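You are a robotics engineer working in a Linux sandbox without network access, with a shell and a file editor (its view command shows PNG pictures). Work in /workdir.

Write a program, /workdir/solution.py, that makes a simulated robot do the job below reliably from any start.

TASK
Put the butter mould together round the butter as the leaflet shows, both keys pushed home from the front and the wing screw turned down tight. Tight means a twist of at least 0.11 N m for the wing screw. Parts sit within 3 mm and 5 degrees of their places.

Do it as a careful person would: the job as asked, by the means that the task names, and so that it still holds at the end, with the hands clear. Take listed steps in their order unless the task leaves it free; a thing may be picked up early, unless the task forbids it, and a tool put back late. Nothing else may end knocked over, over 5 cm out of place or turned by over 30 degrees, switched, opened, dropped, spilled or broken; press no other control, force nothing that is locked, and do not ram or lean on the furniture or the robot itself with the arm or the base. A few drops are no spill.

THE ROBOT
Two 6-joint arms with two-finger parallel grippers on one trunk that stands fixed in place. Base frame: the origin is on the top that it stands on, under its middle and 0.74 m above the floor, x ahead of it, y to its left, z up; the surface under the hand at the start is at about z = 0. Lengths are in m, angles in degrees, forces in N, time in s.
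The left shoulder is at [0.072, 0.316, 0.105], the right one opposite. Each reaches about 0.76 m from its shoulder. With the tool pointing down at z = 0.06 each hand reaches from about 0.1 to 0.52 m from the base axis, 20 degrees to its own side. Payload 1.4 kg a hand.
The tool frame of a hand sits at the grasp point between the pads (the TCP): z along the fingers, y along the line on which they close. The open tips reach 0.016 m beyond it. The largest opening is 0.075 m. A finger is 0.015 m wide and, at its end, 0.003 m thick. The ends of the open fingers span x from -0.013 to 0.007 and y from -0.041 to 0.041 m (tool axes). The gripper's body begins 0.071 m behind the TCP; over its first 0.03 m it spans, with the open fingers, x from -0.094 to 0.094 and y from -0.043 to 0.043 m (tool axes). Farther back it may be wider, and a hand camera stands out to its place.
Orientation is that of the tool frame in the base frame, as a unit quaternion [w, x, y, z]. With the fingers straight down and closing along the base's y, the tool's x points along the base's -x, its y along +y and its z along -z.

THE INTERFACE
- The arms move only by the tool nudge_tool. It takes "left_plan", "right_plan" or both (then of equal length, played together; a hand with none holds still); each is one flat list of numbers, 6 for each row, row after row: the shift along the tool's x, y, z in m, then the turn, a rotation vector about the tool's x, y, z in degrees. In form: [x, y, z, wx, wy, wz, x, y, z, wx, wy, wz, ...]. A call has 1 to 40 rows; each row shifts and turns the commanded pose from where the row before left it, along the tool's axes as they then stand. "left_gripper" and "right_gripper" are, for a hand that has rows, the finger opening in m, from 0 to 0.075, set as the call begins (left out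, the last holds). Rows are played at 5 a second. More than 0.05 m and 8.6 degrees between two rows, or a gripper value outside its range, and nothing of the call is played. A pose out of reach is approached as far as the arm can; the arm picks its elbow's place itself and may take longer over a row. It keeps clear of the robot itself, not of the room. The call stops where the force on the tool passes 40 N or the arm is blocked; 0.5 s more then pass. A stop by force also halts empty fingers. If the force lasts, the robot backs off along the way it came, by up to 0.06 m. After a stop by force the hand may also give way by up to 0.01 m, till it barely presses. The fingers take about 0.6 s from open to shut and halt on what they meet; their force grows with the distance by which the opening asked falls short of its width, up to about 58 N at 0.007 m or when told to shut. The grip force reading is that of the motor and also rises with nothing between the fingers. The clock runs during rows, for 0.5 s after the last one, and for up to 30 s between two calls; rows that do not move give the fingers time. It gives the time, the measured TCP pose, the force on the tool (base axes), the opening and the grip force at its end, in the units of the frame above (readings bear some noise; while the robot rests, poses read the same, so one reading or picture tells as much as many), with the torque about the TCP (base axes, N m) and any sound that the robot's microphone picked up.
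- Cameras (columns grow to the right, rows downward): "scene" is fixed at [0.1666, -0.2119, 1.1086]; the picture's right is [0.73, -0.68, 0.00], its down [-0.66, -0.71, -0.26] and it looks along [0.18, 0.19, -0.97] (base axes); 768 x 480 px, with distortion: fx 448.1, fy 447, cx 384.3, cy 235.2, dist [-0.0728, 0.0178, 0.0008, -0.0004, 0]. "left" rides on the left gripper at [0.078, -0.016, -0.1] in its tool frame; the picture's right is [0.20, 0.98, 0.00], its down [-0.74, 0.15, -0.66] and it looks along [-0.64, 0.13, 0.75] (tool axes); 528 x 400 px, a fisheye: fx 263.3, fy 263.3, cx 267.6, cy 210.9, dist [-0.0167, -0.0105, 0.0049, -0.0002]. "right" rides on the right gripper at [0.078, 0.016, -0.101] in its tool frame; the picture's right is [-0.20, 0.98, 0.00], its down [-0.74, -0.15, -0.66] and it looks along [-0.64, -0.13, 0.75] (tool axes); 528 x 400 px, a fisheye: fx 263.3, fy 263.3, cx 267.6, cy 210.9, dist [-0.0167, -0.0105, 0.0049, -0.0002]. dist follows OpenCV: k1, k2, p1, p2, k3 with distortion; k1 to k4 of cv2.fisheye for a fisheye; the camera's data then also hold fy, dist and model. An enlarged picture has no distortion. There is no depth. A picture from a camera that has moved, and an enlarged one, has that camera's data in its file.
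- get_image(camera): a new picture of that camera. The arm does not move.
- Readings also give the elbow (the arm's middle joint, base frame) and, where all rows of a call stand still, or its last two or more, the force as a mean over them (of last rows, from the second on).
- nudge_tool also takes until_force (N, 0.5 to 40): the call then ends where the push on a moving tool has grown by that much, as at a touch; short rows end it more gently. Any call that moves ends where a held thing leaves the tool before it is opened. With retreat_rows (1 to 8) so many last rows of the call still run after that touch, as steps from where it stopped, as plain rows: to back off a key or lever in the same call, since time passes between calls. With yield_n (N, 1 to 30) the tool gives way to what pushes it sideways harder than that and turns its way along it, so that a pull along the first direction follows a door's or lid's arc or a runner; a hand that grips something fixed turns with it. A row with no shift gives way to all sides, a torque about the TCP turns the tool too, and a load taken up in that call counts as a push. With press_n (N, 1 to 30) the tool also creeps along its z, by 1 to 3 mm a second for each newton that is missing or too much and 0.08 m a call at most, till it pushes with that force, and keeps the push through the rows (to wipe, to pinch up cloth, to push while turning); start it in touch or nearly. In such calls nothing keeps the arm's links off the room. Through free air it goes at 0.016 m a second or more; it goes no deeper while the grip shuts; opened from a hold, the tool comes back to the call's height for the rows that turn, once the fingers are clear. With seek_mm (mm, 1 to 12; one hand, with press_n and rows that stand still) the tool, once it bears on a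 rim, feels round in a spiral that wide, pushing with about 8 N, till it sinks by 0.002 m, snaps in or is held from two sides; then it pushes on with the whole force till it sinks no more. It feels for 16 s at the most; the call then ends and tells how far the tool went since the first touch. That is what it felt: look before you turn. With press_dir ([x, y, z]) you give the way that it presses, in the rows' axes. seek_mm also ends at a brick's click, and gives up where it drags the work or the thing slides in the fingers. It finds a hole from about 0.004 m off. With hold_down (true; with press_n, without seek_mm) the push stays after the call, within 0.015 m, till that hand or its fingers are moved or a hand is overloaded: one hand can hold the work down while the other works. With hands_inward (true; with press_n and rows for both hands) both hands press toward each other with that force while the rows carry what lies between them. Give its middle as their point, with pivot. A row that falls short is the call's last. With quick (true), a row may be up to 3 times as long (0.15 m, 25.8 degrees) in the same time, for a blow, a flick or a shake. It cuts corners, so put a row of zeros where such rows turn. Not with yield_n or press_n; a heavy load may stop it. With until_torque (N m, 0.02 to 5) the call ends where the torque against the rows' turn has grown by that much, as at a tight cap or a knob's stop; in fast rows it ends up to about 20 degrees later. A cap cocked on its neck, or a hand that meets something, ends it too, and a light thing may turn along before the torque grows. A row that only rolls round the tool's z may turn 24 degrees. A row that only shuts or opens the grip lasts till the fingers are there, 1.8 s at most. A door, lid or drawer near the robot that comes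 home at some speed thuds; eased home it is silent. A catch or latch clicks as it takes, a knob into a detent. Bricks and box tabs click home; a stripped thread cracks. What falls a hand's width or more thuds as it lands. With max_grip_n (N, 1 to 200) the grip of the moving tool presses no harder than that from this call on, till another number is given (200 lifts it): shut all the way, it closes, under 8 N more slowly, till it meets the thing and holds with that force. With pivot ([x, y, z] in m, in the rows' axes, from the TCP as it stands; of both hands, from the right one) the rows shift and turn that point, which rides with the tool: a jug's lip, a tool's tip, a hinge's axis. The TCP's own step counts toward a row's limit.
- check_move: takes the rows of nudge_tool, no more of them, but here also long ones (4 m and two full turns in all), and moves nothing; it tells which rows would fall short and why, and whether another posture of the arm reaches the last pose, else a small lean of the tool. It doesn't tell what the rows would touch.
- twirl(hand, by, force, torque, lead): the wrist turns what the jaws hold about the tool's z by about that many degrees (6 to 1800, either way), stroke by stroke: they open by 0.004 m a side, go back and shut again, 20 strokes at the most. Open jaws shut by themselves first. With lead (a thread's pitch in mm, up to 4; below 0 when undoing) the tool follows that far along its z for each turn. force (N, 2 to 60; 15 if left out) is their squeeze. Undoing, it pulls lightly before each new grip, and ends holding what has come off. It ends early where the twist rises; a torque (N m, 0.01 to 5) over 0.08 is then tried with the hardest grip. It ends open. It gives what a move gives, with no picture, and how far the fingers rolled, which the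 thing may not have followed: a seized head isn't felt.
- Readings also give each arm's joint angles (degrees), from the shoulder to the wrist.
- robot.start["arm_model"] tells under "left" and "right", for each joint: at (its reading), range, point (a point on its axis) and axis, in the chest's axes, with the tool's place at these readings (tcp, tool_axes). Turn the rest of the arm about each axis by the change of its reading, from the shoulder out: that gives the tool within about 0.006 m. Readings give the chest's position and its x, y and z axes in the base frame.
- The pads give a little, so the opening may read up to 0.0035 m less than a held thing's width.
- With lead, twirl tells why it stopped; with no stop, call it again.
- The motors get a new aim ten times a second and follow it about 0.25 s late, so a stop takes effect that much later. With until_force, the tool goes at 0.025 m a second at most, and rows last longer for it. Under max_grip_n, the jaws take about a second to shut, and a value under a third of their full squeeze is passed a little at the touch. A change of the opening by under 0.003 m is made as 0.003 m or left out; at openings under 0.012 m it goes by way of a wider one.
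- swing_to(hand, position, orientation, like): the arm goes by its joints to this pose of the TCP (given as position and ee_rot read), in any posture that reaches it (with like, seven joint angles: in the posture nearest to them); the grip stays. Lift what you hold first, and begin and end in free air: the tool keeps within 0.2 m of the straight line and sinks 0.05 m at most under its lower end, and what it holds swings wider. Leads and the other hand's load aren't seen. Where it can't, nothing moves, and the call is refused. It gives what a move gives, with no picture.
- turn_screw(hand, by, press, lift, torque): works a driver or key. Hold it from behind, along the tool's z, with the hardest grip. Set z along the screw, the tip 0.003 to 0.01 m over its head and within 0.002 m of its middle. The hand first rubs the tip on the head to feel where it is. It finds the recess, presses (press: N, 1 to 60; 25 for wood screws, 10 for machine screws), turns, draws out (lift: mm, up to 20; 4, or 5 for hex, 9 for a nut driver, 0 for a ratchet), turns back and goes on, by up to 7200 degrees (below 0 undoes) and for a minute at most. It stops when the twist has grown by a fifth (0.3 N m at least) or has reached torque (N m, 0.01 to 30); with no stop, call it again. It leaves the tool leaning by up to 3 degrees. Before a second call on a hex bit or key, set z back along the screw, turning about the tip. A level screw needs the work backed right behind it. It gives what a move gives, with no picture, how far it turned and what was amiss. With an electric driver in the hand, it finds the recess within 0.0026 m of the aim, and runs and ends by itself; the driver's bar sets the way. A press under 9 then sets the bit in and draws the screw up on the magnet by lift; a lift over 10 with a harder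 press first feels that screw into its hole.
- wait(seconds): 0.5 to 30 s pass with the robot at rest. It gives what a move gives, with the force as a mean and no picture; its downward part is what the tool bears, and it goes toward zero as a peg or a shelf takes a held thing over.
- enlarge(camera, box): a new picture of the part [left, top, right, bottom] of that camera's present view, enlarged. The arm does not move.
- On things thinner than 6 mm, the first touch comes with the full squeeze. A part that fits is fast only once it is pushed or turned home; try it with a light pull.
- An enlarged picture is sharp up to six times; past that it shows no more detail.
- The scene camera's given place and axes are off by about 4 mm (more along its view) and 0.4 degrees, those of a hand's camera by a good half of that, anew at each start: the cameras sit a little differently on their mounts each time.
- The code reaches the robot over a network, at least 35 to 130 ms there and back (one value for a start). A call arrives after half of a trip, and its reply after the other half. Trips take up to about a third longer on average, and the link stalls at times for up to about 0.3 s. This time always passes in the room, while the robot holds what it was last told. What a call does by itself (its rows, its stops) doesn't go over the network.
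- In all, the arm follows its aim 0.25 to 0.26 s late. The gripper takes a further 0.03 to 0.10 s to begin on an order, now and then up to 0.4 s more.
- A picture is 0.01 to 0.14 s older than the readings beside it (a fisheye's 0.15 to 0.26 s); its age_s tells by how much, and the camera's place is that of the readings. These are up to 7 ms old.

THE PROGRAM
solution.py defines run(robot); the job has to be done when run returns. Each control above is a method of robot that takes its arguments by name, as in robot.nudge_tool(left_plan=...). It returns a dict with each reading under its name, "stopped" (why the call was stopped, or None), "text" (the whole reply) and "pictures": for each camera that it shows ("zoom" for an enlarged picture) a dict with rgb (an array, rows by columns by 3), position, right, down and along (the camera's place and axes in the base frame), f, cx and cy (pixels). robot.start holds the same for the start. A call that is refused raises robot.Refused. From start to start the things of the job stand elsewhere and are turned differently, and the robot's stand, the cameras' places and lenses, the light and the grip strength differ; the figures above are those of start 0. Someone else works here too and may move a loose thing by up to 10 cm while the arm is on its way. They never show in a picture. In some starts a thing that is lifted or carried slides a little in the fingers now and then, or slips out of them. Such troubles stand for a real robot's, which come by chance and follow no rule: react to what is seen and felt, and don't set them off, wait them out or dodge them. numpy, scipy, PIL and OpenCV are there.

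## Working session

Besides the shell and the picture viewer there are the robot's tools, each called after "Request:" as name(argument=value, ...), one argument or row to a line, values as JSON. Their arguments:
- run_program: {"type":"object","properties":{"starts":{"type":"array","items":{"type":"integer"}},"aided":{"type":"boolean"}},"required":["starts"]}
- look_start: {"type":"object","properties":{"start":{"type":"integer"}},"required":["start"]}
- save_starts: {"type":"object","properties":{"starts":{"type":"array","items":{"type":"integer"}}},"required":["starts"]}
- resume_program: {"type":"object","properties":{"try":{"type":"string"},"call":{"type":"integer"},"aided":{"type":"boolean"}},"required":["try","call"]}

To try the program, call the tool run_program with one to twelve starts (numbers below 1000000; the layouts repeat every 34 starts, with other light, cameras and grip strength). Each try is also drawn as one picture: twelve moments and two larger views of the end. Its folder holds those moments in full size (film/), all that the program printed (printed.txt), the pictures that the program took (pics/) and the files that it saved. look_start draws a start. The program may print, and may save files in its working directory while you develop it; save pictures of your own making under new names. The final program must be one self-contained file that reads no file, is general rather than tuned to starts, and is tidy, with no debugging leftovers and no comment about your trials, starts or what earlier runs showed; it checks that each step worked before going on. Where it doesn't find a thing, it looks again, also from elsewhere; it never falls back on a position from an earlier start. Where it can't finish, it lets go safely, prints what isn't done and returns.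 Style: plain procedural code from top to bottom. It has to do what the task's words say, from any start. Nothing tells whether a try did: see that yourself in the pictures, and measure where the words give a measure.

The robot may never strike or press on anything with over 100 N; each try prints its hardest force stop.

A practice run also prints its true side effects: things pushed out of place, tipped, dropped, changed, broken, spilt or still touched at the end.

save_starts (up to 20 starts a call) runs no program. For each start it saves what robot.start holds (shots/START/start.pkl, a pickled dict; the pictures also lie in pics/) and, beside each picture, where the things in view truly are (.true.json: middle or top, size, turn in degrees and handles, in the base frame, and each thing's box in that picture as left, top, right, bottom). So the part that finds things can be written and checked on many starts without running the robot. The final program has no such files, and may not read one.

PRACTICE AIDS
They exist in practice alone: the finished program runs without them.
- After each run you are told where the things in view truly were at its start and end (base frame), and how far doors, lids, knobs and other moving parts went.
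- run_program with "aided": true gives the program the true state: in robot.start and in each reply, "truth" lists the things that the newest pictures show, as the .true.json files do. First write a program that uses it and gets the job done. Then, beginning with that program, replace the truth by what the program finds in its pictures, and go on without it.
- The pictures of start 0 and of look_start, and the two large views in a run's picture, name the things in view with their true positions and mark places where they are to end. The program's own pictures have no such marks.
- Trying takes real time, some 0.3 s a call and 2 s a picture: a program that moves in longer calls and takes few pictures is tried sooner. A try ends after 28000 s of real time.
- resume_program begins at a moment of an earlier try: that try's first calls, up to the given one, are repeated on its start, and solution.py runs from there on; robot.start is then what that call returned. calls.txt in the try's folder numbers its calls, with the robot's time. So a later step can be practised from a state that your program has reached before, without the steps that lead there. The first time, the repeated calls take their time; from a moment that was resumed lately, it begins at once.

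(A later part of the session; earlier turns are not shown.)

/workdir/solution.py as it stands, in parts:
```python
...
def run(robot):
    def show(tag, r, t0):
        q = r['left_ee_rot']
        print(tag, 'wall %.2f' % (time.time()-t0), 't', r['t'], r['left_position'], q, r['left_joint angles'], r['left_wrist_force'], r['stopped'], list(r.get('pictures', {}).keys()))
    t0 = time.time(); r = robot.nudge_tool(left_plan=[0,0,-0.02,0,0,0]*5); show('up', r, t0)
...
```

```bash
cd /workdir
cat > w/kin0.py <<'EOF'
import pickle,numpy as np
from scipy.spatial.transform import Rotation as Rot
for i in (0,1,5,12,23):
    s=pickle.load(open(f'shots/{i}/start.pkl','rb'))
    for h in ('left','right'):
        m=s['arm_model'][h]
        P=np.array(m['point']);A=np.array(m['axis']);q=np.array(m['at'])
        tcp=np.array(m['tcp']);T=np.array(m['tool_axes'])
        # undo joints to the pose q = 0,0,0,90,0,90,0
        q0=np.array([0,0,0,90,0,90,0.])
        for j in (0,1,3,4,5,6):
            R=Rot.from_rotvec(A[j]/np.linalg.norm(A[j])*np.radians(q0[j]-q[j])).as_matrix()
            for k in range(j+1,7):
                P[k]=R@(P[k]-P[j])+P[j];A[k]=R@A[k]
            tcp=R@(tcp-P[j])+P[j];T=T@R.T
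        np.set_printoptions(precision=4,suppress=True,linewidth=200)
        print(i,h,P[[0,1,3,4,5,6]].ravel(),tcp,s['chest position'])
        if i==0: print(A[[0,1,3,4,5,6]].ravel(),T.ravel())
        c=s['pictures'][h]
        w,x,y,z=s[h+'_ee_rot'];R=Rot.from_quat([x,y,z,w]).as_matrix()
        print('    cam',R.T@(c['position']-s[h+'_position']),R.T@c['right'],R.T@c['along'],c['f'],c['cx'],c['cy'],c['dist'])
EOF
python3 w/kin0.py
```

```text
0 left [ 0.06    0.3    -0.0409  0.08    0.2999  0.      0.08    0.3     0.264   0.325   0.3     0.3241  0.3991  0.3     0.3636  0.4343  0.3     0.3241] [0.5653 0.3    0.2801] [0.0001, -0.0001, 0.1049]
[ 0.      0.     -1.      0.0001  1.      0.      0.0001  1.     -0.      0.0001  1.     -0.     -0.0001  0.      1.     -1.      0.0001 -0.0001] [ 0.0001  0.     -1.      0.      1.      0.      1.     -0.0001  0.0001]
    cam [ 0.0776 -0.0157 -0.1008] [ 0.2026  0.9793 -0.0014] [-0.6427  0.134   0.7544] 263.3 267.6 210.9 [-0.0167 -0.0105  0.0049 -0.0002]
0 right [ 0.06   -0.3    -0.0409  0.08   -0.3    -0.      0.08   -0.3     0.264   0.325  -0.3     0.3241  0.399  -0.3     0.3636  0.4343 -0.3     0.3241] [ 0.5653 -0.3     0.2801] [0.0001, -0.0001, 0.1049]
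[ 0.      0.      1.      0.      1.      0.      0.      1.      0.      0.      1.      0.     -0.     -0.     -1.      1.     -0.0001  0.    ] [ 0.     -0.0001 -1.      0.0001  1.     -0.0001  1.     -0.0001  0.    ]
    cam [ 0.0776  0.0164 -0.0998] [-0.2035  0.979  -0.0003] [-0.642  -0.1332  0.755 ] 263.3 267.6 210.9 [-0.0167 -0.0105  0.0049 -0.0002]
1 left [ 0.06    0.3    -0.0409  0.08    0.3    -0.      0.0799  0.3     0.264   0.325   0.3     0.324   0.3989  0.3     0.3635  0.4342  0.3     0.3241] [0.5652 0.3    0.28  ] [-0.0002, -0.0001, 0.105]
    cam [ 0.0784 -0.0155 -0.1013] [ 0.2023  0.9793 -0.0003] [-0.6444  0.1333  0.7531] 263.3 267.6 210.9 [-0.0167 -0.0105  0.0049 -0.0002]
1 right [ 0.06   -0.3    -0.0409  0.08   -0.3     0.      0.08   -0.3     0.264   0.325  -0.3     0.3241  0.399  -0.3     0.3635  0.4342 -0.3     0.324 ] [ 0.5653 -0.3001  0.28  ] [-0.0002, -0.0001, 0.105]
    cam [ 0.078   0.0168 -0.0997] [-0.2033  0.9791  0.0009] [-0.6437 -0.1343  0.7535] 263.3 267.6 210.9 [-0.0167 -0.0105  0.0049 -0.0002]
5 left [ 0.06    0.3    -0.0409  0.08    0.3     0.      0.08    0.3     0.264   0.325   0.3     0.324   0.399   0.3     0.3635  0.4342  0.3     0.324 ] [0.5652 0.3    0.28  ] [-0.0, -0.0001, 0.1051]
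    cam [ 0.0776 -0.0158 -0.101 ] [0.2021 0.9794 0.0017] [-0.6437  0.1315  0.754 ] 263.3 267.6 210.9 [-0.0167 -0.0105  0.0049 -0.0002]
5 right [ 0.06   -0.3    -0.0409  0.08   -0.3     0.      0.0799 -0.3     0.264   0.325  -0.3     0.3241  0.399  -0.3     0.3636  0.4344 -0.3001  0.324 ] [ 0.5653 -0.3001  0.28  ] [-0.0, -0.0001, 0.1051]
    cam [ 0.0777  0.016  -0.0999] [-0.2042  0.9789  0.0013] [-0.6438 -0.1353  0.7531] 263.3 267.6 210.9 [-0.0167 -0.0105  0.0049 -0.0002]
12 left [ 0.06    0.3    -0.0409  0.08    0.3     0.      0.08    0.3     0.264   0.325   0.3     0.324   0.399   0.3001  0.3635  0.4343  0.3     0.324 ] [0.5653 0.3    0.28  ] [-0.0001, 0.0001, 0.1052]
    cam [ 0.0778 -0.0168 -0.1006] [ 0.2018  0.9794 -0.0009] [-0.6452  0.1336  0.7523] 263.3 267.6 210.9 [-0.0167 -0.0105  0.0049 -0.0002]
12 right [ 0.06   -0.3    -0.0409  0.08   -0.3    -0.      0.08   -0.3     0.264   0.325  -0.3     0.3241  0.399  -0.3     0.3635  0.4343 -0.3     0.324 ] [ 0.5653 -0.3     0.28  ] [-0.0001, 0.0001, 0.1052]
    cam [ 0.0783  0.0161 -0.1001] [-0.2029  0.9792 -0.0018] [-0.6441 -0.1321  0.7535] 263.3 267.6 210.9 [-0.0167 -0.0105  0.0049 -0.0002]
23 left [ 0.06    0.3    -0.0409  0.08    0.3     0.      0.08    0.3     0.264   0.325   0.3     0.324   0.399   0.3     0.3636  0.4343  0.3     0.324 ] [0.5653 0.3    0.28  ] [-0.0002, 0.0001, 0.1049]
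    cam [ 0.0784 -0.0157 -0.1009] [ 0.2029  0.9792 -0.0002] [-0.6452  0.1339  0.7522] 263.3 267.6 210.9 [-0.0167 -0.0105  0.0049 -0.0002]
23 right [ 0.06   -0.3    -0.0409  0.08   -0.3    -0.      0.08   -0.3     0.2641  0.325  -0.3     0.324   0.3989 -0.3     0.3636  0.4343 -0.3     0.3241] [ 0.5653 -0.3     0.2801] [-0.0002, 0.0001, 0.1049]
    cam [ 0.0778  0.0162 -0.0999] [-0.2031  0.9791 -0.0026] [-0.6436 -0.1315  0.7538] 263.3 267.6 210.9 [-0.0167 -0.0105  0.0049 -0.0002]
```

```bash
cd /workdir
cat > w/k0.py <<'EOF'
import pickle, time
import cv2
import numpy as np
from scipy.spatial.transform import Rotation

SIDE = {'left': 1.0, 'right': -1.0}
LOW = np.radians([-145, -86, -86, -88, -88, -118])
HIGH = np.radians([145, 116, 85, 88, 88, 118])
S = {}

def rot(v):
    return cv2.Rodrigues(np.asarray(v, float))[0]
def rotvec(R):
    return Rotation.from_matrix(R).as_rotvec()
def pose(p=(0, 0, 0), v=(0, 0, 0)):
    T = np.eye(4); T[:3, :3] = rot(v); T[:3, 3] = p
    return T
def inv(T):
    U = np.eye(4); U[:3, :3] = T[:3, :3].T; U[:3, 3] = -T[:3, :3].T @ T[:3, 3]
    return U
def apply(T, P):
    return np.asarray(P) @ T[:3, :3].T + T[:3, 3]
def unit(v):
    return np.asarray(v, float) / np.linalg.norm(v)
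FLANGE = np.array([[0, 0, 1, 0.1663], [0, 1, 0, 0], [-1, 0, 0, -0.044], [0, 0, 0, 1.0]])
def links(hand, q):
    T1 = pose((0.06, 0.3 * SIDE[hand], 0.105), (0, 0, q[0]))
    T2 = T1 @ pose((0.02, 0, 0), (0, q[1], 0))
    T3 = T2 @ pose((0, 0, 0.264), (0, q[2], 0))
    T4 = T3 @ pose((0.245, 0, 0.06), (0, q[3], 0))
    T5 = T4 @ pose((0.074, 0, 0), (0, 0, -q[4]))
    T6 = T5 @ pose(v=(q[5], 0, 0))
    return [T1, T2, T3, T4, T5, T6, T6 @ FLANGE]
def fk(hand, q):
    return links(hand, q)[-1]
def ik(hand, T, margin=2.0):
    x, z = T[:3, 0], T[:3, 2]
    w = T[:3, 3] - 0.1663 * z - 0.044 * x - (0.06, 0.3 * SIDE[hand], 0.105)
    q1 = np.arctan2(w[1], w[0])
    out, side = np.array([np.cos(q1), np.sin(q1), 0]), np.array([-np.sin(q1), np.cos(q1), 0])
    q5 = -np.arcsin(np.clip(z @ side, -1, 1))
    pitch = np.arctan2(-z[2], z @ out)
    up = out * np.sin(pitch) + np.array([0, 0, np.cos(pitch)])
    q6 = np.arctan2(T[:3, 1] @ up, -x @ up)
    r, h = w @ out - 0.02 - 0.074 * np.cos(pitch), w[2] + 0.074 * np.sin(pitch)
    a, b, d = 0.264, np.hypot(0.245, 0.06), np.hypot(r, h)
    if not 0.1 < d < a + b - 0.006:
        return None
    q2 = np.arctan2(r, h) - np.arccos((a * a + d * d - b * b) / (2 * a * d))
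    q3 = np.arccos((d * d - a * a - b * b) / (2 * a * b)) - np.arctan2(0.245, 0.06)
    q = np.array([q1, q2, q3, pitch - q2 - q3, q5, q6])
    m = np.radians(margin)
    return q if np.all(q > LOW + m) and np.all(q < HIGH - m) else None
def read(r):
    S['last'] = r
    for h in SIDE:
        w, x, y, z = r[h + '_ee_rot']
        T = np.eye(4); T[:3, :3] = Rotation.from_quat([x, y, z, w]).as_matrix(); T[:3, 3] = r[h + '_position']
        a = np.radians(r[h + '_joint angles']); s = -SIDE[h]
        S[h]['T'] = T
        S[h]['q'] = np.array([s * a[0], a[1], a[3] - np.pi / 2, a[4], s * (a[5] - np.pi / 2), s * a[6]])
        S[h]['F'] = np.array(r[h + '_wrist_force']); S[h]['M'] = np.array(r[h + '_wrist_torque']); S[h]['gap'] = r[h + '_finger_gap']
def begin(robot):
    S['robot'] = robot
    for h in SIDE: S[h] = {}
    read(robot.start)
    for h in SIDE: S[h]['cmd'] = S[h]['T'].copy()
def send(hand, poses, grip=None, **kw):
    for i in range(0, len(poses), 40):
        rows = []
        for T in poses[i:i + 40]:
            D = inv(S[hand]['cmd']) @ T
            rows += list(D[:3, 3]) + list(np.degrees(rotvec(D[:3, :3])))
            S[hand]['cmd'] = T
        args = {hand + '_plan': [float(v) for v in rows]}
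        if grip is not None: args[hand + '_gripper'] = grip
        r = S['robot'].nudge_tool(**args, **kw)
        read(r)
        if r['stopped'] or any('out of reach' in k for k in r):
            print('STOP', r['stopped'], [(k, r[k]) for k in r if 'out of reach' in k])
            S[hand]['cmd'] = S[hand]['T'].copy()
            return r
    return r
def joint_path(hand, q0, q1, step=0.035, turn=7.0):
    n = 1
    while True:
        P = [fk(hand, q0 + (q1 - q0) * i / n) for i in range(n + 1)]
        D = [inv(a) @ b for a, b in zip(P, P[1:])]
        worst = max(max(np.linalg.norm(d[:3, 3]) / step, np.degrees(np.linalg.norm(rotvec(d[:3, :3]))) / turn) for d in D)
        if worst <= 1: return P[1:]
        n = max(n + 1, int(n * worst))
def go(hand, q, **kw):
    return send(hand, joint_path(hand, ik(hand, S[hand]['cmd'], -5), np.asarray(q)), **kw)
CAM = {h: np.array([0.078, -0.016 * SIDE[h], -0.1005]) for h in SIDE}
def frame(z, x):
    z = unit(z); y = unit(np.cross(z, x)); T = np.eye(4); T[:3, :3] = np.c_[np.cross(y, z), y, z]
    return T
def view_pose(hand, eye, target, aim=(-0.3, 0, 1)):
    best = None
    B = frame(aim, (1, 0, 0))
    for roll in np.radians(np.arange(-180, 180, 10)):
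        T = frame(np.subtract(target, eye), (-1, 0, -0.5)) @ pose(v=(0, 0, roll)) @ inv(B)
        T[:3, 3] = eye - T[:3, :3] @ CAM[hand]
        q = ik(hand, T)
        if q is not None:
            c = abs(q[5]) + abs(q[4])
            if best is None or c < best[0]: best = (c, q)
    return None if best is None else best[1]
def project(c, P):
    X = (np.asarray(P, float) - c['position']) @ np.array([c['right'], c['down'], c['along']]).T
    if c.get('model') == 'fisheye':
        r = np.hypot(X[..., 0], X[..., 1]) + 1e-12; t = np.arctan2(r, X[..., 2]); k = c['dist']
        s = t * (1 + k[0] * t**2 + k[1] * t**4 + k[2] * t**6 + k[3] * t**8) / r
        return np.stack([c['f'] * s * X[..., 0] + c['cx'], c['fy'] * s * X[..., 1] + c['cy']], -1)
    x, y = X[..., 0] / X[..., 2], X[..., 1] / X[..., 2]
    if c.get('model') == 'radial':
        k = c['dist']; r2 = x * x + y * y; s = 1 + k[0] * r2 + k[1] * r2**2 + k[4] * r2**3
        x, y = x * s + 2 * k[2] * x * y + k[3] * (r2 + 2 * x * x), y * s + k[2] * (r2 + 2 * y * y) + 2 * k[3] * x * y
    return np.stack([c['f'] * x + c['cx'], c.get('fy', c['f']) * y + c['cy']], -1)
SHOTS = []
def snap(cam, tag, box=None):
    if box is None: c = S['robot'].get_image(camera=cam)['pictures'][cam]
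    else: c = S['robot'].enlarge(camera=cam, box=[int(round(b)) for b in box])['pictures']['zoom']
    c = dict(c); c.update(tag=tag, cam=cam, arms={h: dict(S[h]) for h in SIDE}); SHOTS.append(c)
    return c
def zoom_on(cam, full, P, tag, pad=10):
    uv = project(full, P); H, W = full['rgb'].shape[:2]
    lo, hi = np.maximum(uv.min(0) - pad, 0), np.minimum(uv.max(0) + pad, (W, H))
    if min(hi - lo) < 10: return None
    return snap(cam, tag, [*lo, *hi])
def corners(t):
    s = np.array(t['size']) / 2
    return apply(pose(t['centre'], (0, 0, np.radians(t['yaw']))), [s * (i, j, k) for i in (-1, 1) for j in (-1, 1) for k in (-1, 1)])
def dump():
    pickle.dump(SHOTS, open('shots.pkl', 'wb'))
EOF
cat > w/t.py <<'EOF'
exec(open('w/k0.py').read())
class R: pass
R.start=pickle.load(open('shots/0/start.pkl','rb')); begin(R)
for h in SIDE:
    print(np.round(fk(h,S[h]['q'])-S[h]['T'],4)[:3].ravel(), np.degrees(ik(h,S[h]['T'])-S[h]['q']).round(2))
rng=np.random.default_rng(0)
for i in range(5):
    q=rng.uniform(-.8,.8,6);q[1]=abs(q[1]); print(np.round(ik('left',fk('left',q))-q,6))
for h,eye,tg in [('left',(.40,.23,.33),(.442,.229,.05)),('left',(.25,.23,.28),(.442,.229,.08)),('left',(.50,.10,.30),(.442,.229,.08)),('right',(.45,-.05,.2),(.442,.229,.09)),('right',(.3,-.0,.16),(.442,.229,.09)),('right',(.3,-.01,.16),(.324,-.008,.01)),('right',(.2,-.1,.12),(.324,-.008,.01))]:
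    q=view_pose(h,np.array(eye),tg); print(eye, None if q is None else (np.degrees(q).round(), fk(h,q)[:3,3].round(3)))
EOF
python3 w/t.py
```

```text
[-0.      0.0013  0.0011 -0.      0.0013  0.     -0.0005 -0.0002 -0.0011
 -0.0005 -0.      0.    ] [-0.01  0.06 -0.04 -0.   -0.07 -0.09]
[-0.      0.0003  0.0003  0.      0.0004  0.     -0.0012  0.0001 -0.0003
 -0.0013 -0.      0.    ] [-0.05  0.01  0.    0.01 -0.07 -0.07]
[ 0.  0.  0. -0.  0. -0.]
[ 0.  0.  0. -0.  0.  0.]
[ 0. -0.  0. -0. -0.  0.]
[ 0. -0.  0. -0.  0. -0.]
[ 0.  0.  0. -0.  0.  0.]
(0.4, 0.23, 0.33) (array([-35.,  16., -17.,  85., -21.,  85.]), array([0.409, 0.182, 0.211]))
(0.25, 0.23, 0.28) (array([-16.,  -1.,  -6.,  72., -10.,  -5.]), array([0.367, 0.237, 0.228]))
(0.5, 0.1, 0.3) None
(0.45, -0.05, 0.2) (array([ 35.,  46., -57.,  66., -40., -47.]), array([0.459, 0.078, 0.2  ]))
(0.3, -0.0, 0.16) (array([ 48.,  13.,   6.,  12., -10.,  -2.]), array([0.383, 0.097, 0.173]))
(0.3, -0.01, 0.16) (array([ 37.,  48., -34.,  82.,  -5.,  36.]), array([ 0.364, -0.024,  0.05 ]))
(0.2, -0.1, 0.12) (array([56., -1., 29., 26., 16.,  0.]), array([ 0.302, -0.028,  0.091]))
```

```bash
cd /workdir; cat > w/e1.py <<'EOF'
def run(robot):
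    begin(robot)
    TR = robot.start['truth']
    by = lambda n: [t for t in TR if t['name'] == n]
    def high(h, q1): return np.array([q1, 0, -0.2, 1.0, 0, 0])
    for h in SIDE:
        q = S[h]['q'].copy(); q2 = q.copy(); q2[1:4] = high(h, 0)[1:4]
        go(h, q2); go(h, high(h, SIDE[h] * 1.1))
    full = snap('scene', 'full')
    for t in TR:
        if t['name'] not in ('leaflet',): zoom_on('scene', full, corners(t), t['name'], 4)
    base = by('mould base')[0]; Bi = inv(pose(base['centre'], (0, 0, np.radians(base['yaw']))))
    def clear(h, q):
        T = fk(h, q)
        pts = apply(T, [(0, .04, .016), (0, -.04, .016), (0.1, 0, -.09), (-.09, 0, -.07), (-.04,.05,-.07), (-.04,-.05,-.07), (0.1, 0, -.13)])
        for t in TR:
            L = apply(inv(pose(t['centre'], (0, 0, np.radians(t['yaw'])))), pts)
            if np.any(np.all(np.abs(L) < np.array(t['size']) / 2 + 0.035, 1)): return False
        return pts[:, 2].min() > 0.04 and pts[:, 0].min() > 0.08 or (pts[:, 2].min() > 0.04 and abs(pts[:,1]).min() > .4)
    def tour(h, t, dist, els, n, extra=()):
        c = np.array(t['centre']); found = []
        for el in np.radians(els):
            ok = []
            for az in np.radians(np.arange(0, 360, 15)):
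                q = view_pose(h, c + dist * np.array([np.cos(el) * np.cos(az), np.cos(el) * np.sin(az), np.sin(el)]), c)
                if q is not None and clear(h, q): ok.append(q)
            if ok: found += [ok[i] for i in sorted(set(np.linspace(0, len(ok) - 1, n + 2)[1:-1].round().astype(int)))]
        print(h, t['name'], len(found))
        for q in found:
            a = S[h]['q']
            if not all(clear(h, a + (q - a) * u) for u in np.linspace(0, 1, 15)):
                go(h, high(h, a[0])); go(h, high(h, q[0]))
            go(h, q); robot.wait(seconds=0.5); read(robot.wait(seconds=0.5))
            f = snap(h, 'full ' + t['name']); zoom_on(h, f, corners(t), t['name'])
            for e in extra: zoom_on(h, f, e, t['name'] + ' part', 4)
    B = inv(Bi); bx = lambda c, s: apply(B, [np.add(c, np.multiply(s, (i, j, k))) for i in (-1, 1) for j in (-1, 1) for k in (-1, 1)])
    ex = [bx((s * .1, 0, .055), (.02, .02, .03)) for s in (-1, 1)] + [bx((0, 0, -.055), (.06, .04, .005))]
    tour('right', base, 0.30, (20, 35), 2, ex)
    tour('right', by('wooden key')[0], 0.17, (30, 55, 80), 2)
    tour('right', by('pattern block')[0], 0.19, (35, 70), 2)
    tour('right', by('pressing block')[0], 0.19, (35, 70), 2)
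    tour('right', by('block of butter')[0], 0.2, (35, 70), 2)
    go('right', high('right', S['right']['q'][0])); go('right', high('right', -0.5))
    tour('left', base, 0.28, (35, 55, 75), 2, ex)
    tour('left', by('bridge bar')[0], 0.24, (55, 80), 2)
    tour('left', by('drying block')[0], 0.26, (25, 45, 75), 2, [corners(t) for t in by('end board')[:1] + by('long side')[1:] + by('wing screw')])
    dump()
EOF
cat w/k0.py w/e1.py > solution.py
```

```text
(no output)
```

Request:
run_program(
  starts=[0],
  aided=true,
)

```text
start 0: the program ran to its end; ended at 228 s after 238 calls; force stops 0; side effects: none; picture: runs/005_start0/film.png
truly, at the start (base frame, m): mould base middle [0.442, 0.229, 0.078], turned 38.0 degrees; pattern block middle [0.179, 0.032, 0.006], turned 130.0 degrees; block of butter middle [0.463, -0.05, 0.021], turned 118.0 degrees; pressing block middle [0.407, -0.219, 0.017], turned 86.0 degrees; long side middle [0.389, 0.564, 0.037], turned -96.0 degrees; end board middle [0.309, 0.572, 0.033], turned -96.0 degrees; wooden key middle [0.324, -0.008, 0.009], turned -73.0 degrees; long side middle [0.428, 0.559, 0.037], turned -96.0 degrees; end board middle [0.349, 0.568, 0.033], turned -96.0 degrees; wooden key middle [0.219, -0.133, 0.009], turned 38.0 degrees; bridge bar middle [0.205, 0.262, 0.008], turned 66.0 degrees; wing screw middle [0.47, 0.554, 0.032], turned -96.0 degrees; drying block middle [0.39, 0.563, 0.01], turned -96.0 degrees; butter slab middle [0.458, -0.005, 0.003], turned -85.0 degrees; leaflet middle [0.706, -0.109, 0.133], turned -90.0 degrees
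truly, at the end (base frame, m): mould base middle [0.442, 0.229, 0.078], turned 38.0 degrees; pattern block middle [0.179, 0.032, 0.006], turned 130.0 degrees; block of butter middle [0.463, -0.05, 0.021], turned 118.0 degrees; pressing block middle [0.407, -0.219, 0.017], turned 86.0 degrees; long side middle [0.389, 0.564, 0.037], turned -96.0 degrees; end board middle [0.309, 0.572, 0.033], turned -96.0 degrees; wooden key middle [0.324, -0.008, 0.009], turned -73.0 degrees; long side middle [0.428, 0.559, 0.037], turned -96.0 degrees; end board middle [0.349, 0.568, 0.033], turned -96.0 degrees; wooden key middle [0.219, -0.133, 0.009], turned 38.0 degrees; bridge bar middle [0.205, 0.262, 0.008], turned 66.0 degrees; wing screw middle [0.47, 0.554, 0.032], turned -96.0 degrees; drying block middle [0.39, 0.563, 0.01], turned -96.0 degrees
right mould base 2
right wooden key 3
right pattern block 4
right pressing block 3
right block of butter 4
left mould base 6
left bridge bar 3
left drying block 5
```

```bash
cd /workdir; ls runs; ls -la runs/005*/ | head -20; cat runs/005*/printed.txt | cut -c1-300
```

```text
001_start0
004_start0
005_start0
total 92664
drwxr-xr-x 4 agent agent     4096 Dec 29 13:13 .
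drwxr-xr-x 5 agent agent     4096 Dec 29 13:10 ..
-rw-r--r-- 1 agent agent     4605 Jan  1  1970 calls.txt
drwxr-xr-x 2 agent agent     4096 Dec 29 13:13 film
-rw-r--r-- 1 agent agent  1442736 Jan  1  1970 film.png
drwxr-xr-x 2 agent agent    12288 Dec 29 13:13 pics
-rw-r--r-- 1 agent agent      163 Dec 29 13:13 printed.txt
-rw-r--r-- 1 agent agent 93389133 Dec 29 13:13 shots.pkl
-rw-r--r-- 1 agent agent     9236 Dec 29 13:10 solution.py
right mould base 2
right wooden key 3
right pattern block 4
right pressing block 3
right block of butter 4
left mould base 6
left bridge bar 3
left drying block 5
```

```bash
cd /workdir; df -h . | tail -1; cat > w/ut.py <<'EOF'
import pickle, cv2, numpy as np
def sheet(ims, path, cols=4, size=None, labels=None, gain=1.0):
    if size: ims=[cv2.resize(im,(size,int(round(size*im.shape[0]/im.shape[1]))),interpolation=cv2.INTER_AREA) for im in ims]
    h=max(i.shape[0] for i in ims); w=max(i.shape[1] for i in ims)
    W=np.zeros((h*((len(ims)+cols-1)//cols),w*min(cols,len(ims)),3),np.uint8)
    for k,im in enumerate(ims):
        im=np.ascontiguousarray(np.clip(im*gain,0,255).astype(np.uint8))
        if labels: cv2.putText(im,str(labels[k]),(3,16),0,0.55,(255,255,0),1,cv2.LINE_AA)
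        W[k//cols*h:k//cols*h+im.shape[0],k%cols*w:k%cols*w+im.shape[1]]=im
    cv2.imwrite(path,W[...,::-1])
EOF
python3 - <<'EOF'
import sys; sys.path.insert(0,'w')
from ut import *
S=pickle.load(open('runs/005_start0/shots.pkl','rb'))
d={}
for i,c in enumerate(S): d.setdefault((c['cam'],c['tag']),[]).append(i)
for k,v in d.items(): print(k,v)
ix=d[('right','mould base')]+d[('right','mould base part')]+d[('right','wooden key')]+d[('right','pressing block')][:1]
sheet([S[i]['rgb'] for i in ix],'w/a.png',4,440,ix,1.3)
EOF
```

```text
/dev/vda        252G  1.6G   80G   2% /
('scene', 'full') [0]
('scene', 'mould base') [1]
('scene', 'pattern block') [2]
('scene', 'block of butter') [3]
('scene', 'pressing block') [4]
('scene', 'long side') [5, 8]
('scene', 'end board') [6, 9]
('scene', 'wooden key') [7, 10]
('scene', 'bridge bar') [11]
('scene', 'wing screw') [12]
('scene', 'drying block') [13]
('scene', 'butter slab') [14]
('right', 'full mould base') [15, 20]
('right', 'mould base') [16, 21]
('right', 'mould base part') [17, 18, 19, 22, 23, 24]
('right', 'full wooden key') [25, 27, 29]
('right', 'wooden key') [26, 28, 30]
('right', 'full pattern block') [31, 33, 35, 37]
('right', 'pattern block') [32, 34, 36, 38]
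('right', 'full pressing block') [39, 41, 43]
('right', 'pressing block') [40, 42, 44]
('right', 'full block of butter') [45, 47, 49, 51]
('right', 'block of butter') [46, 48, 50, 52]
('left', 'full mould base') [53, 58, 63, 68, 73, 78]
('left', 'mould base') [54, 59, 64, 69, 74, 79]
('left', 'mould base part') [55, 56, 57, 60, 61, 62, 65, 66, 67, 70, 71, 72, 75, 76, 77, 80, 81, 82]
('left', 'full bridge bar') [83, 85, 87]
('left', 'bridge bar') [84, 86, 88]
('left', 'full drying block') [89, 94, 99, 104, 109]
('left', 'drying block') [90, 95, 100, 105, 110]
('left', 'drying block part') [91, 92, 93, 96, 97, 98, 101, 102, 103, 106, 107, 108, 111, 112, 113]
```

View /workdir/w/a.png

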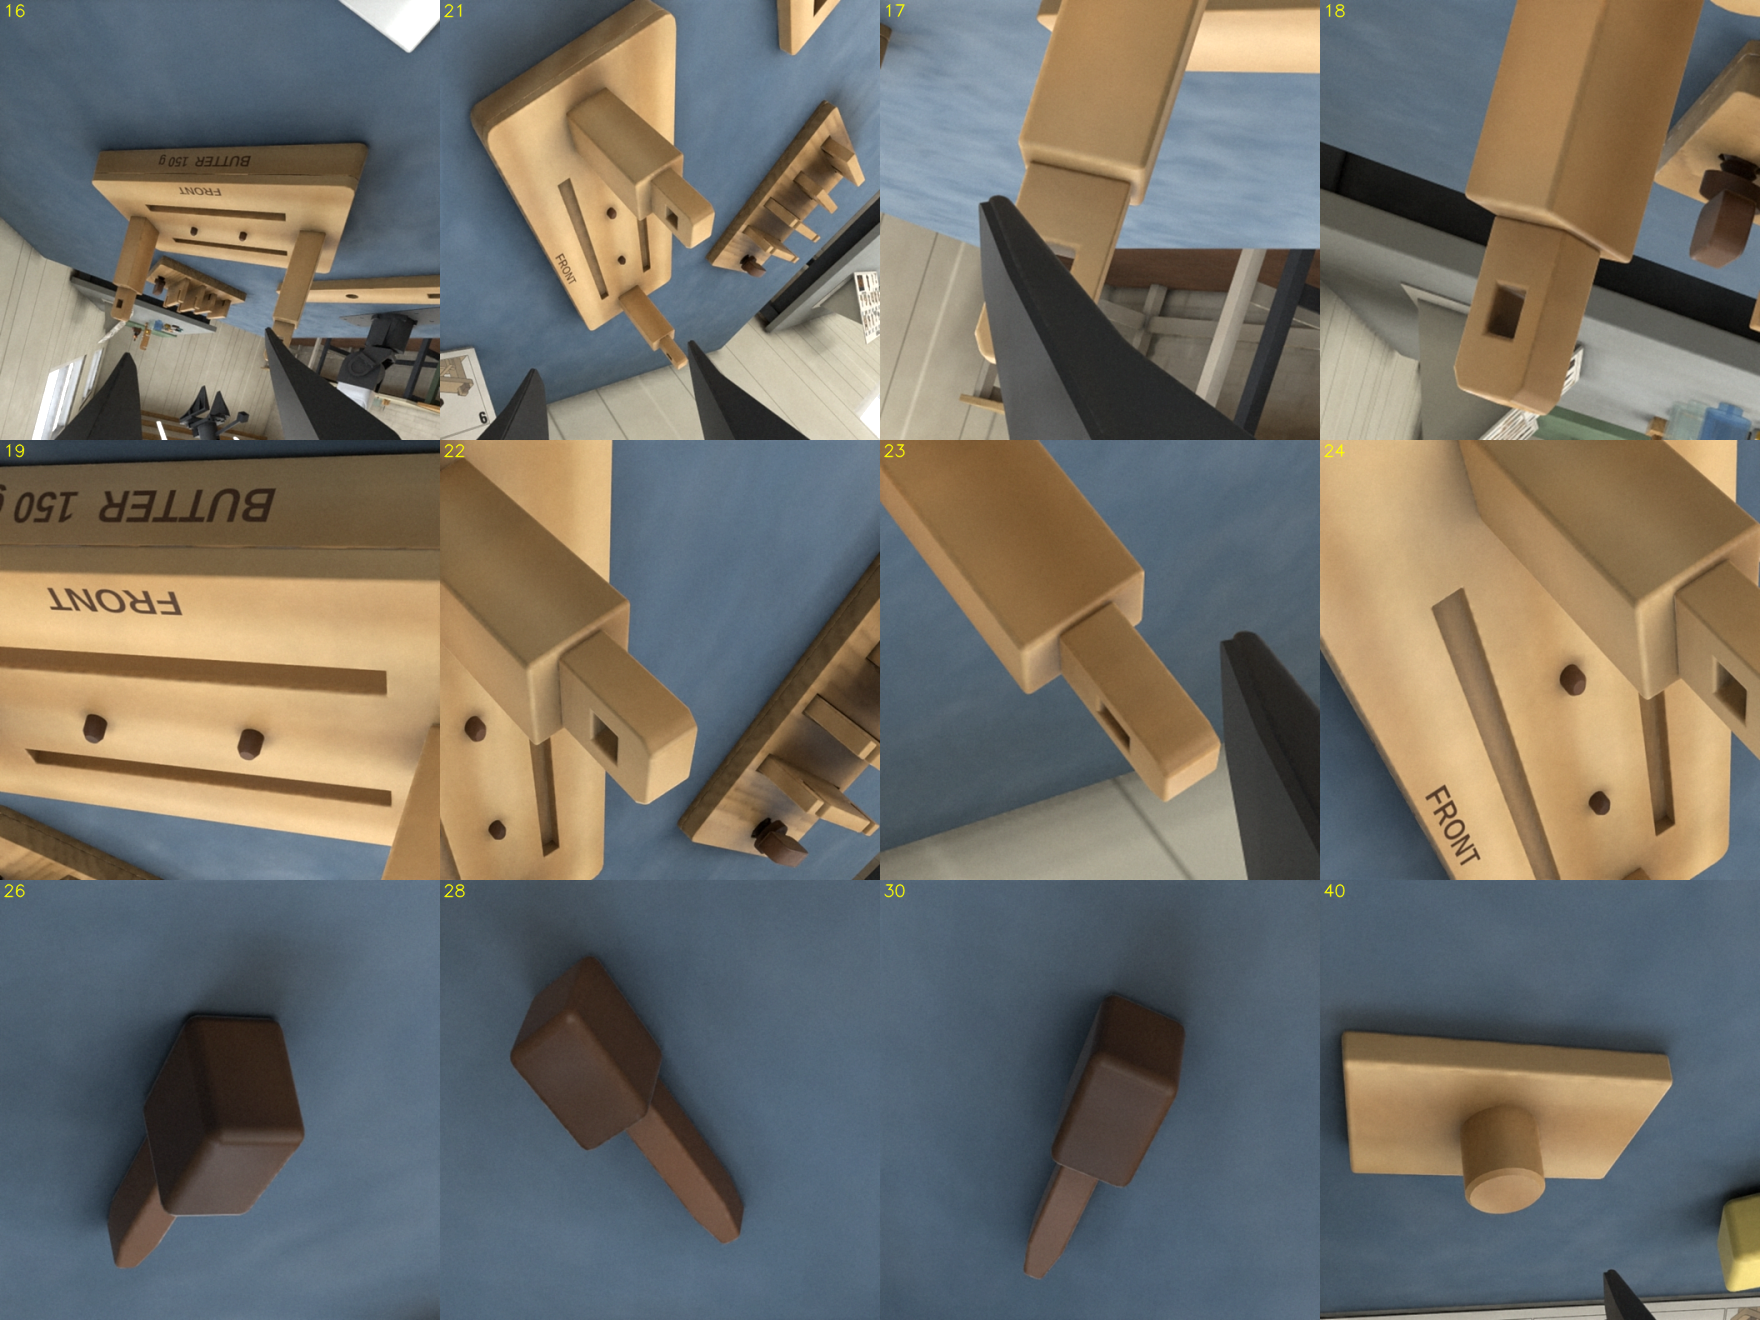

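```bash
cd /workdir; python3 - <<'EOF'
import sys; sys.path.insert(0,'w')
from ut import *
S=pickle.load(open('runs/005_start0/shots.pkl','rb'))
ix=[90,91,93,95,96,97,98,102,103,84,32,46]
sheet([S[i]['rgb'][::-1,::-1] for i in ix],'w/a.png',4,440,ix,1.3)
EOF
```

```text
(no output)
```

View /workdir/w/a.png

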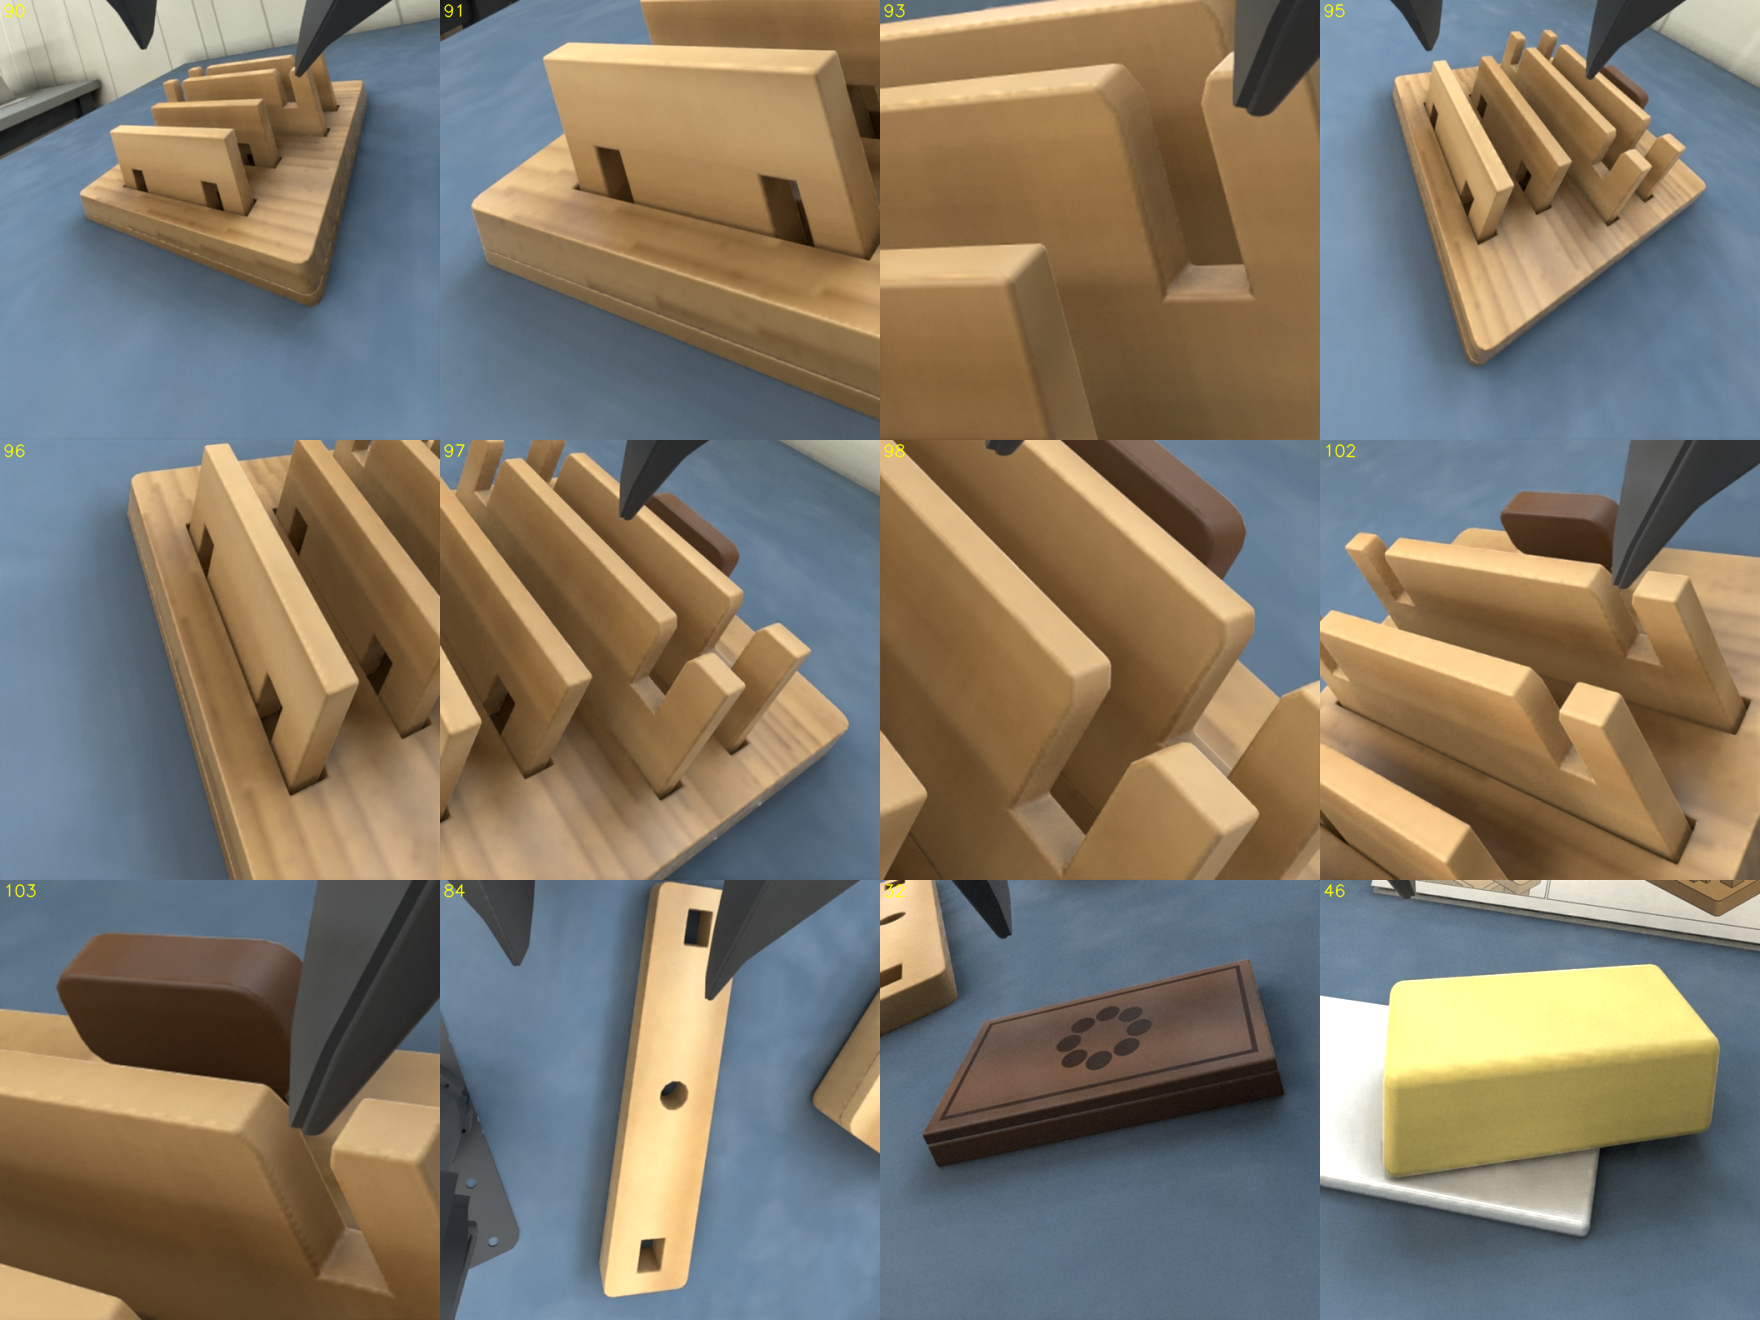

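```bash
cd /workdir; cat > w/t.py <<'EOF'
import sys; sys.path.insert(0,'w')
from ut import *
exec(open('w/k0.py').read())
SH=pickle.load(open('runs/005_start0/shots.pkl','rb'))
def rect(c,T,xr,yr,s):
    X,Y=np.meshgrid(np.arange(xr[0],xr[1],1/s),np.arange(yr[1],yr[0],-1/s))
    uv=project(c,apply(T,np.stack([X,Y,0*X],-1)/1000)).astype(np.float32)
    im=cv2.remap(c['rgb'],uv[...,0],uv[...,1],cv2.INTER_CUBIC)
    im=np.clip(im*1.4,0,255).astype(np.uint8)
    for x in range(xr[0],xr[1],10):
        u=int((x-xr[0])*s); im[:8,u]=255; im[::6,u]=(0,255,255) if x%50==0 else im[::6,u]
    for y in range(yr[0],yr[1],10):
        v=min(int((yr[1]-y)*s),len(im)-1); im[v,:8]=255; im[v,::6]=(0,255,255) if y%50==0 else im[v,::6]
    return im
r=lambda d:np.radians(d)
a=rect(SH[1],pose((.442,.229,.026),(0,0,r(38))),(-150,150),(-100,100),3)
b=rect(SH[11],pose((.205,.262,.016),(0,0,r(66))),(-150,150),(-100,100),3)
c=rect(SH[13],pose((.39,.563,.019),(0,0,r(-96))),(-150,150),(-120,120),3)
d=rect(SH[1],pose((.442,.229,0),(0,0,r(38)))@pose((0,-.008,0),(r(90),0,0)),(-150,150),(0,200),3)
sheet([a,b,c,cv2.resize(SH[12]['rgb'],(900,562))*1.5],'w/a.png',2)
EOF
python3 w/t.py
```

```text
(no output)
```

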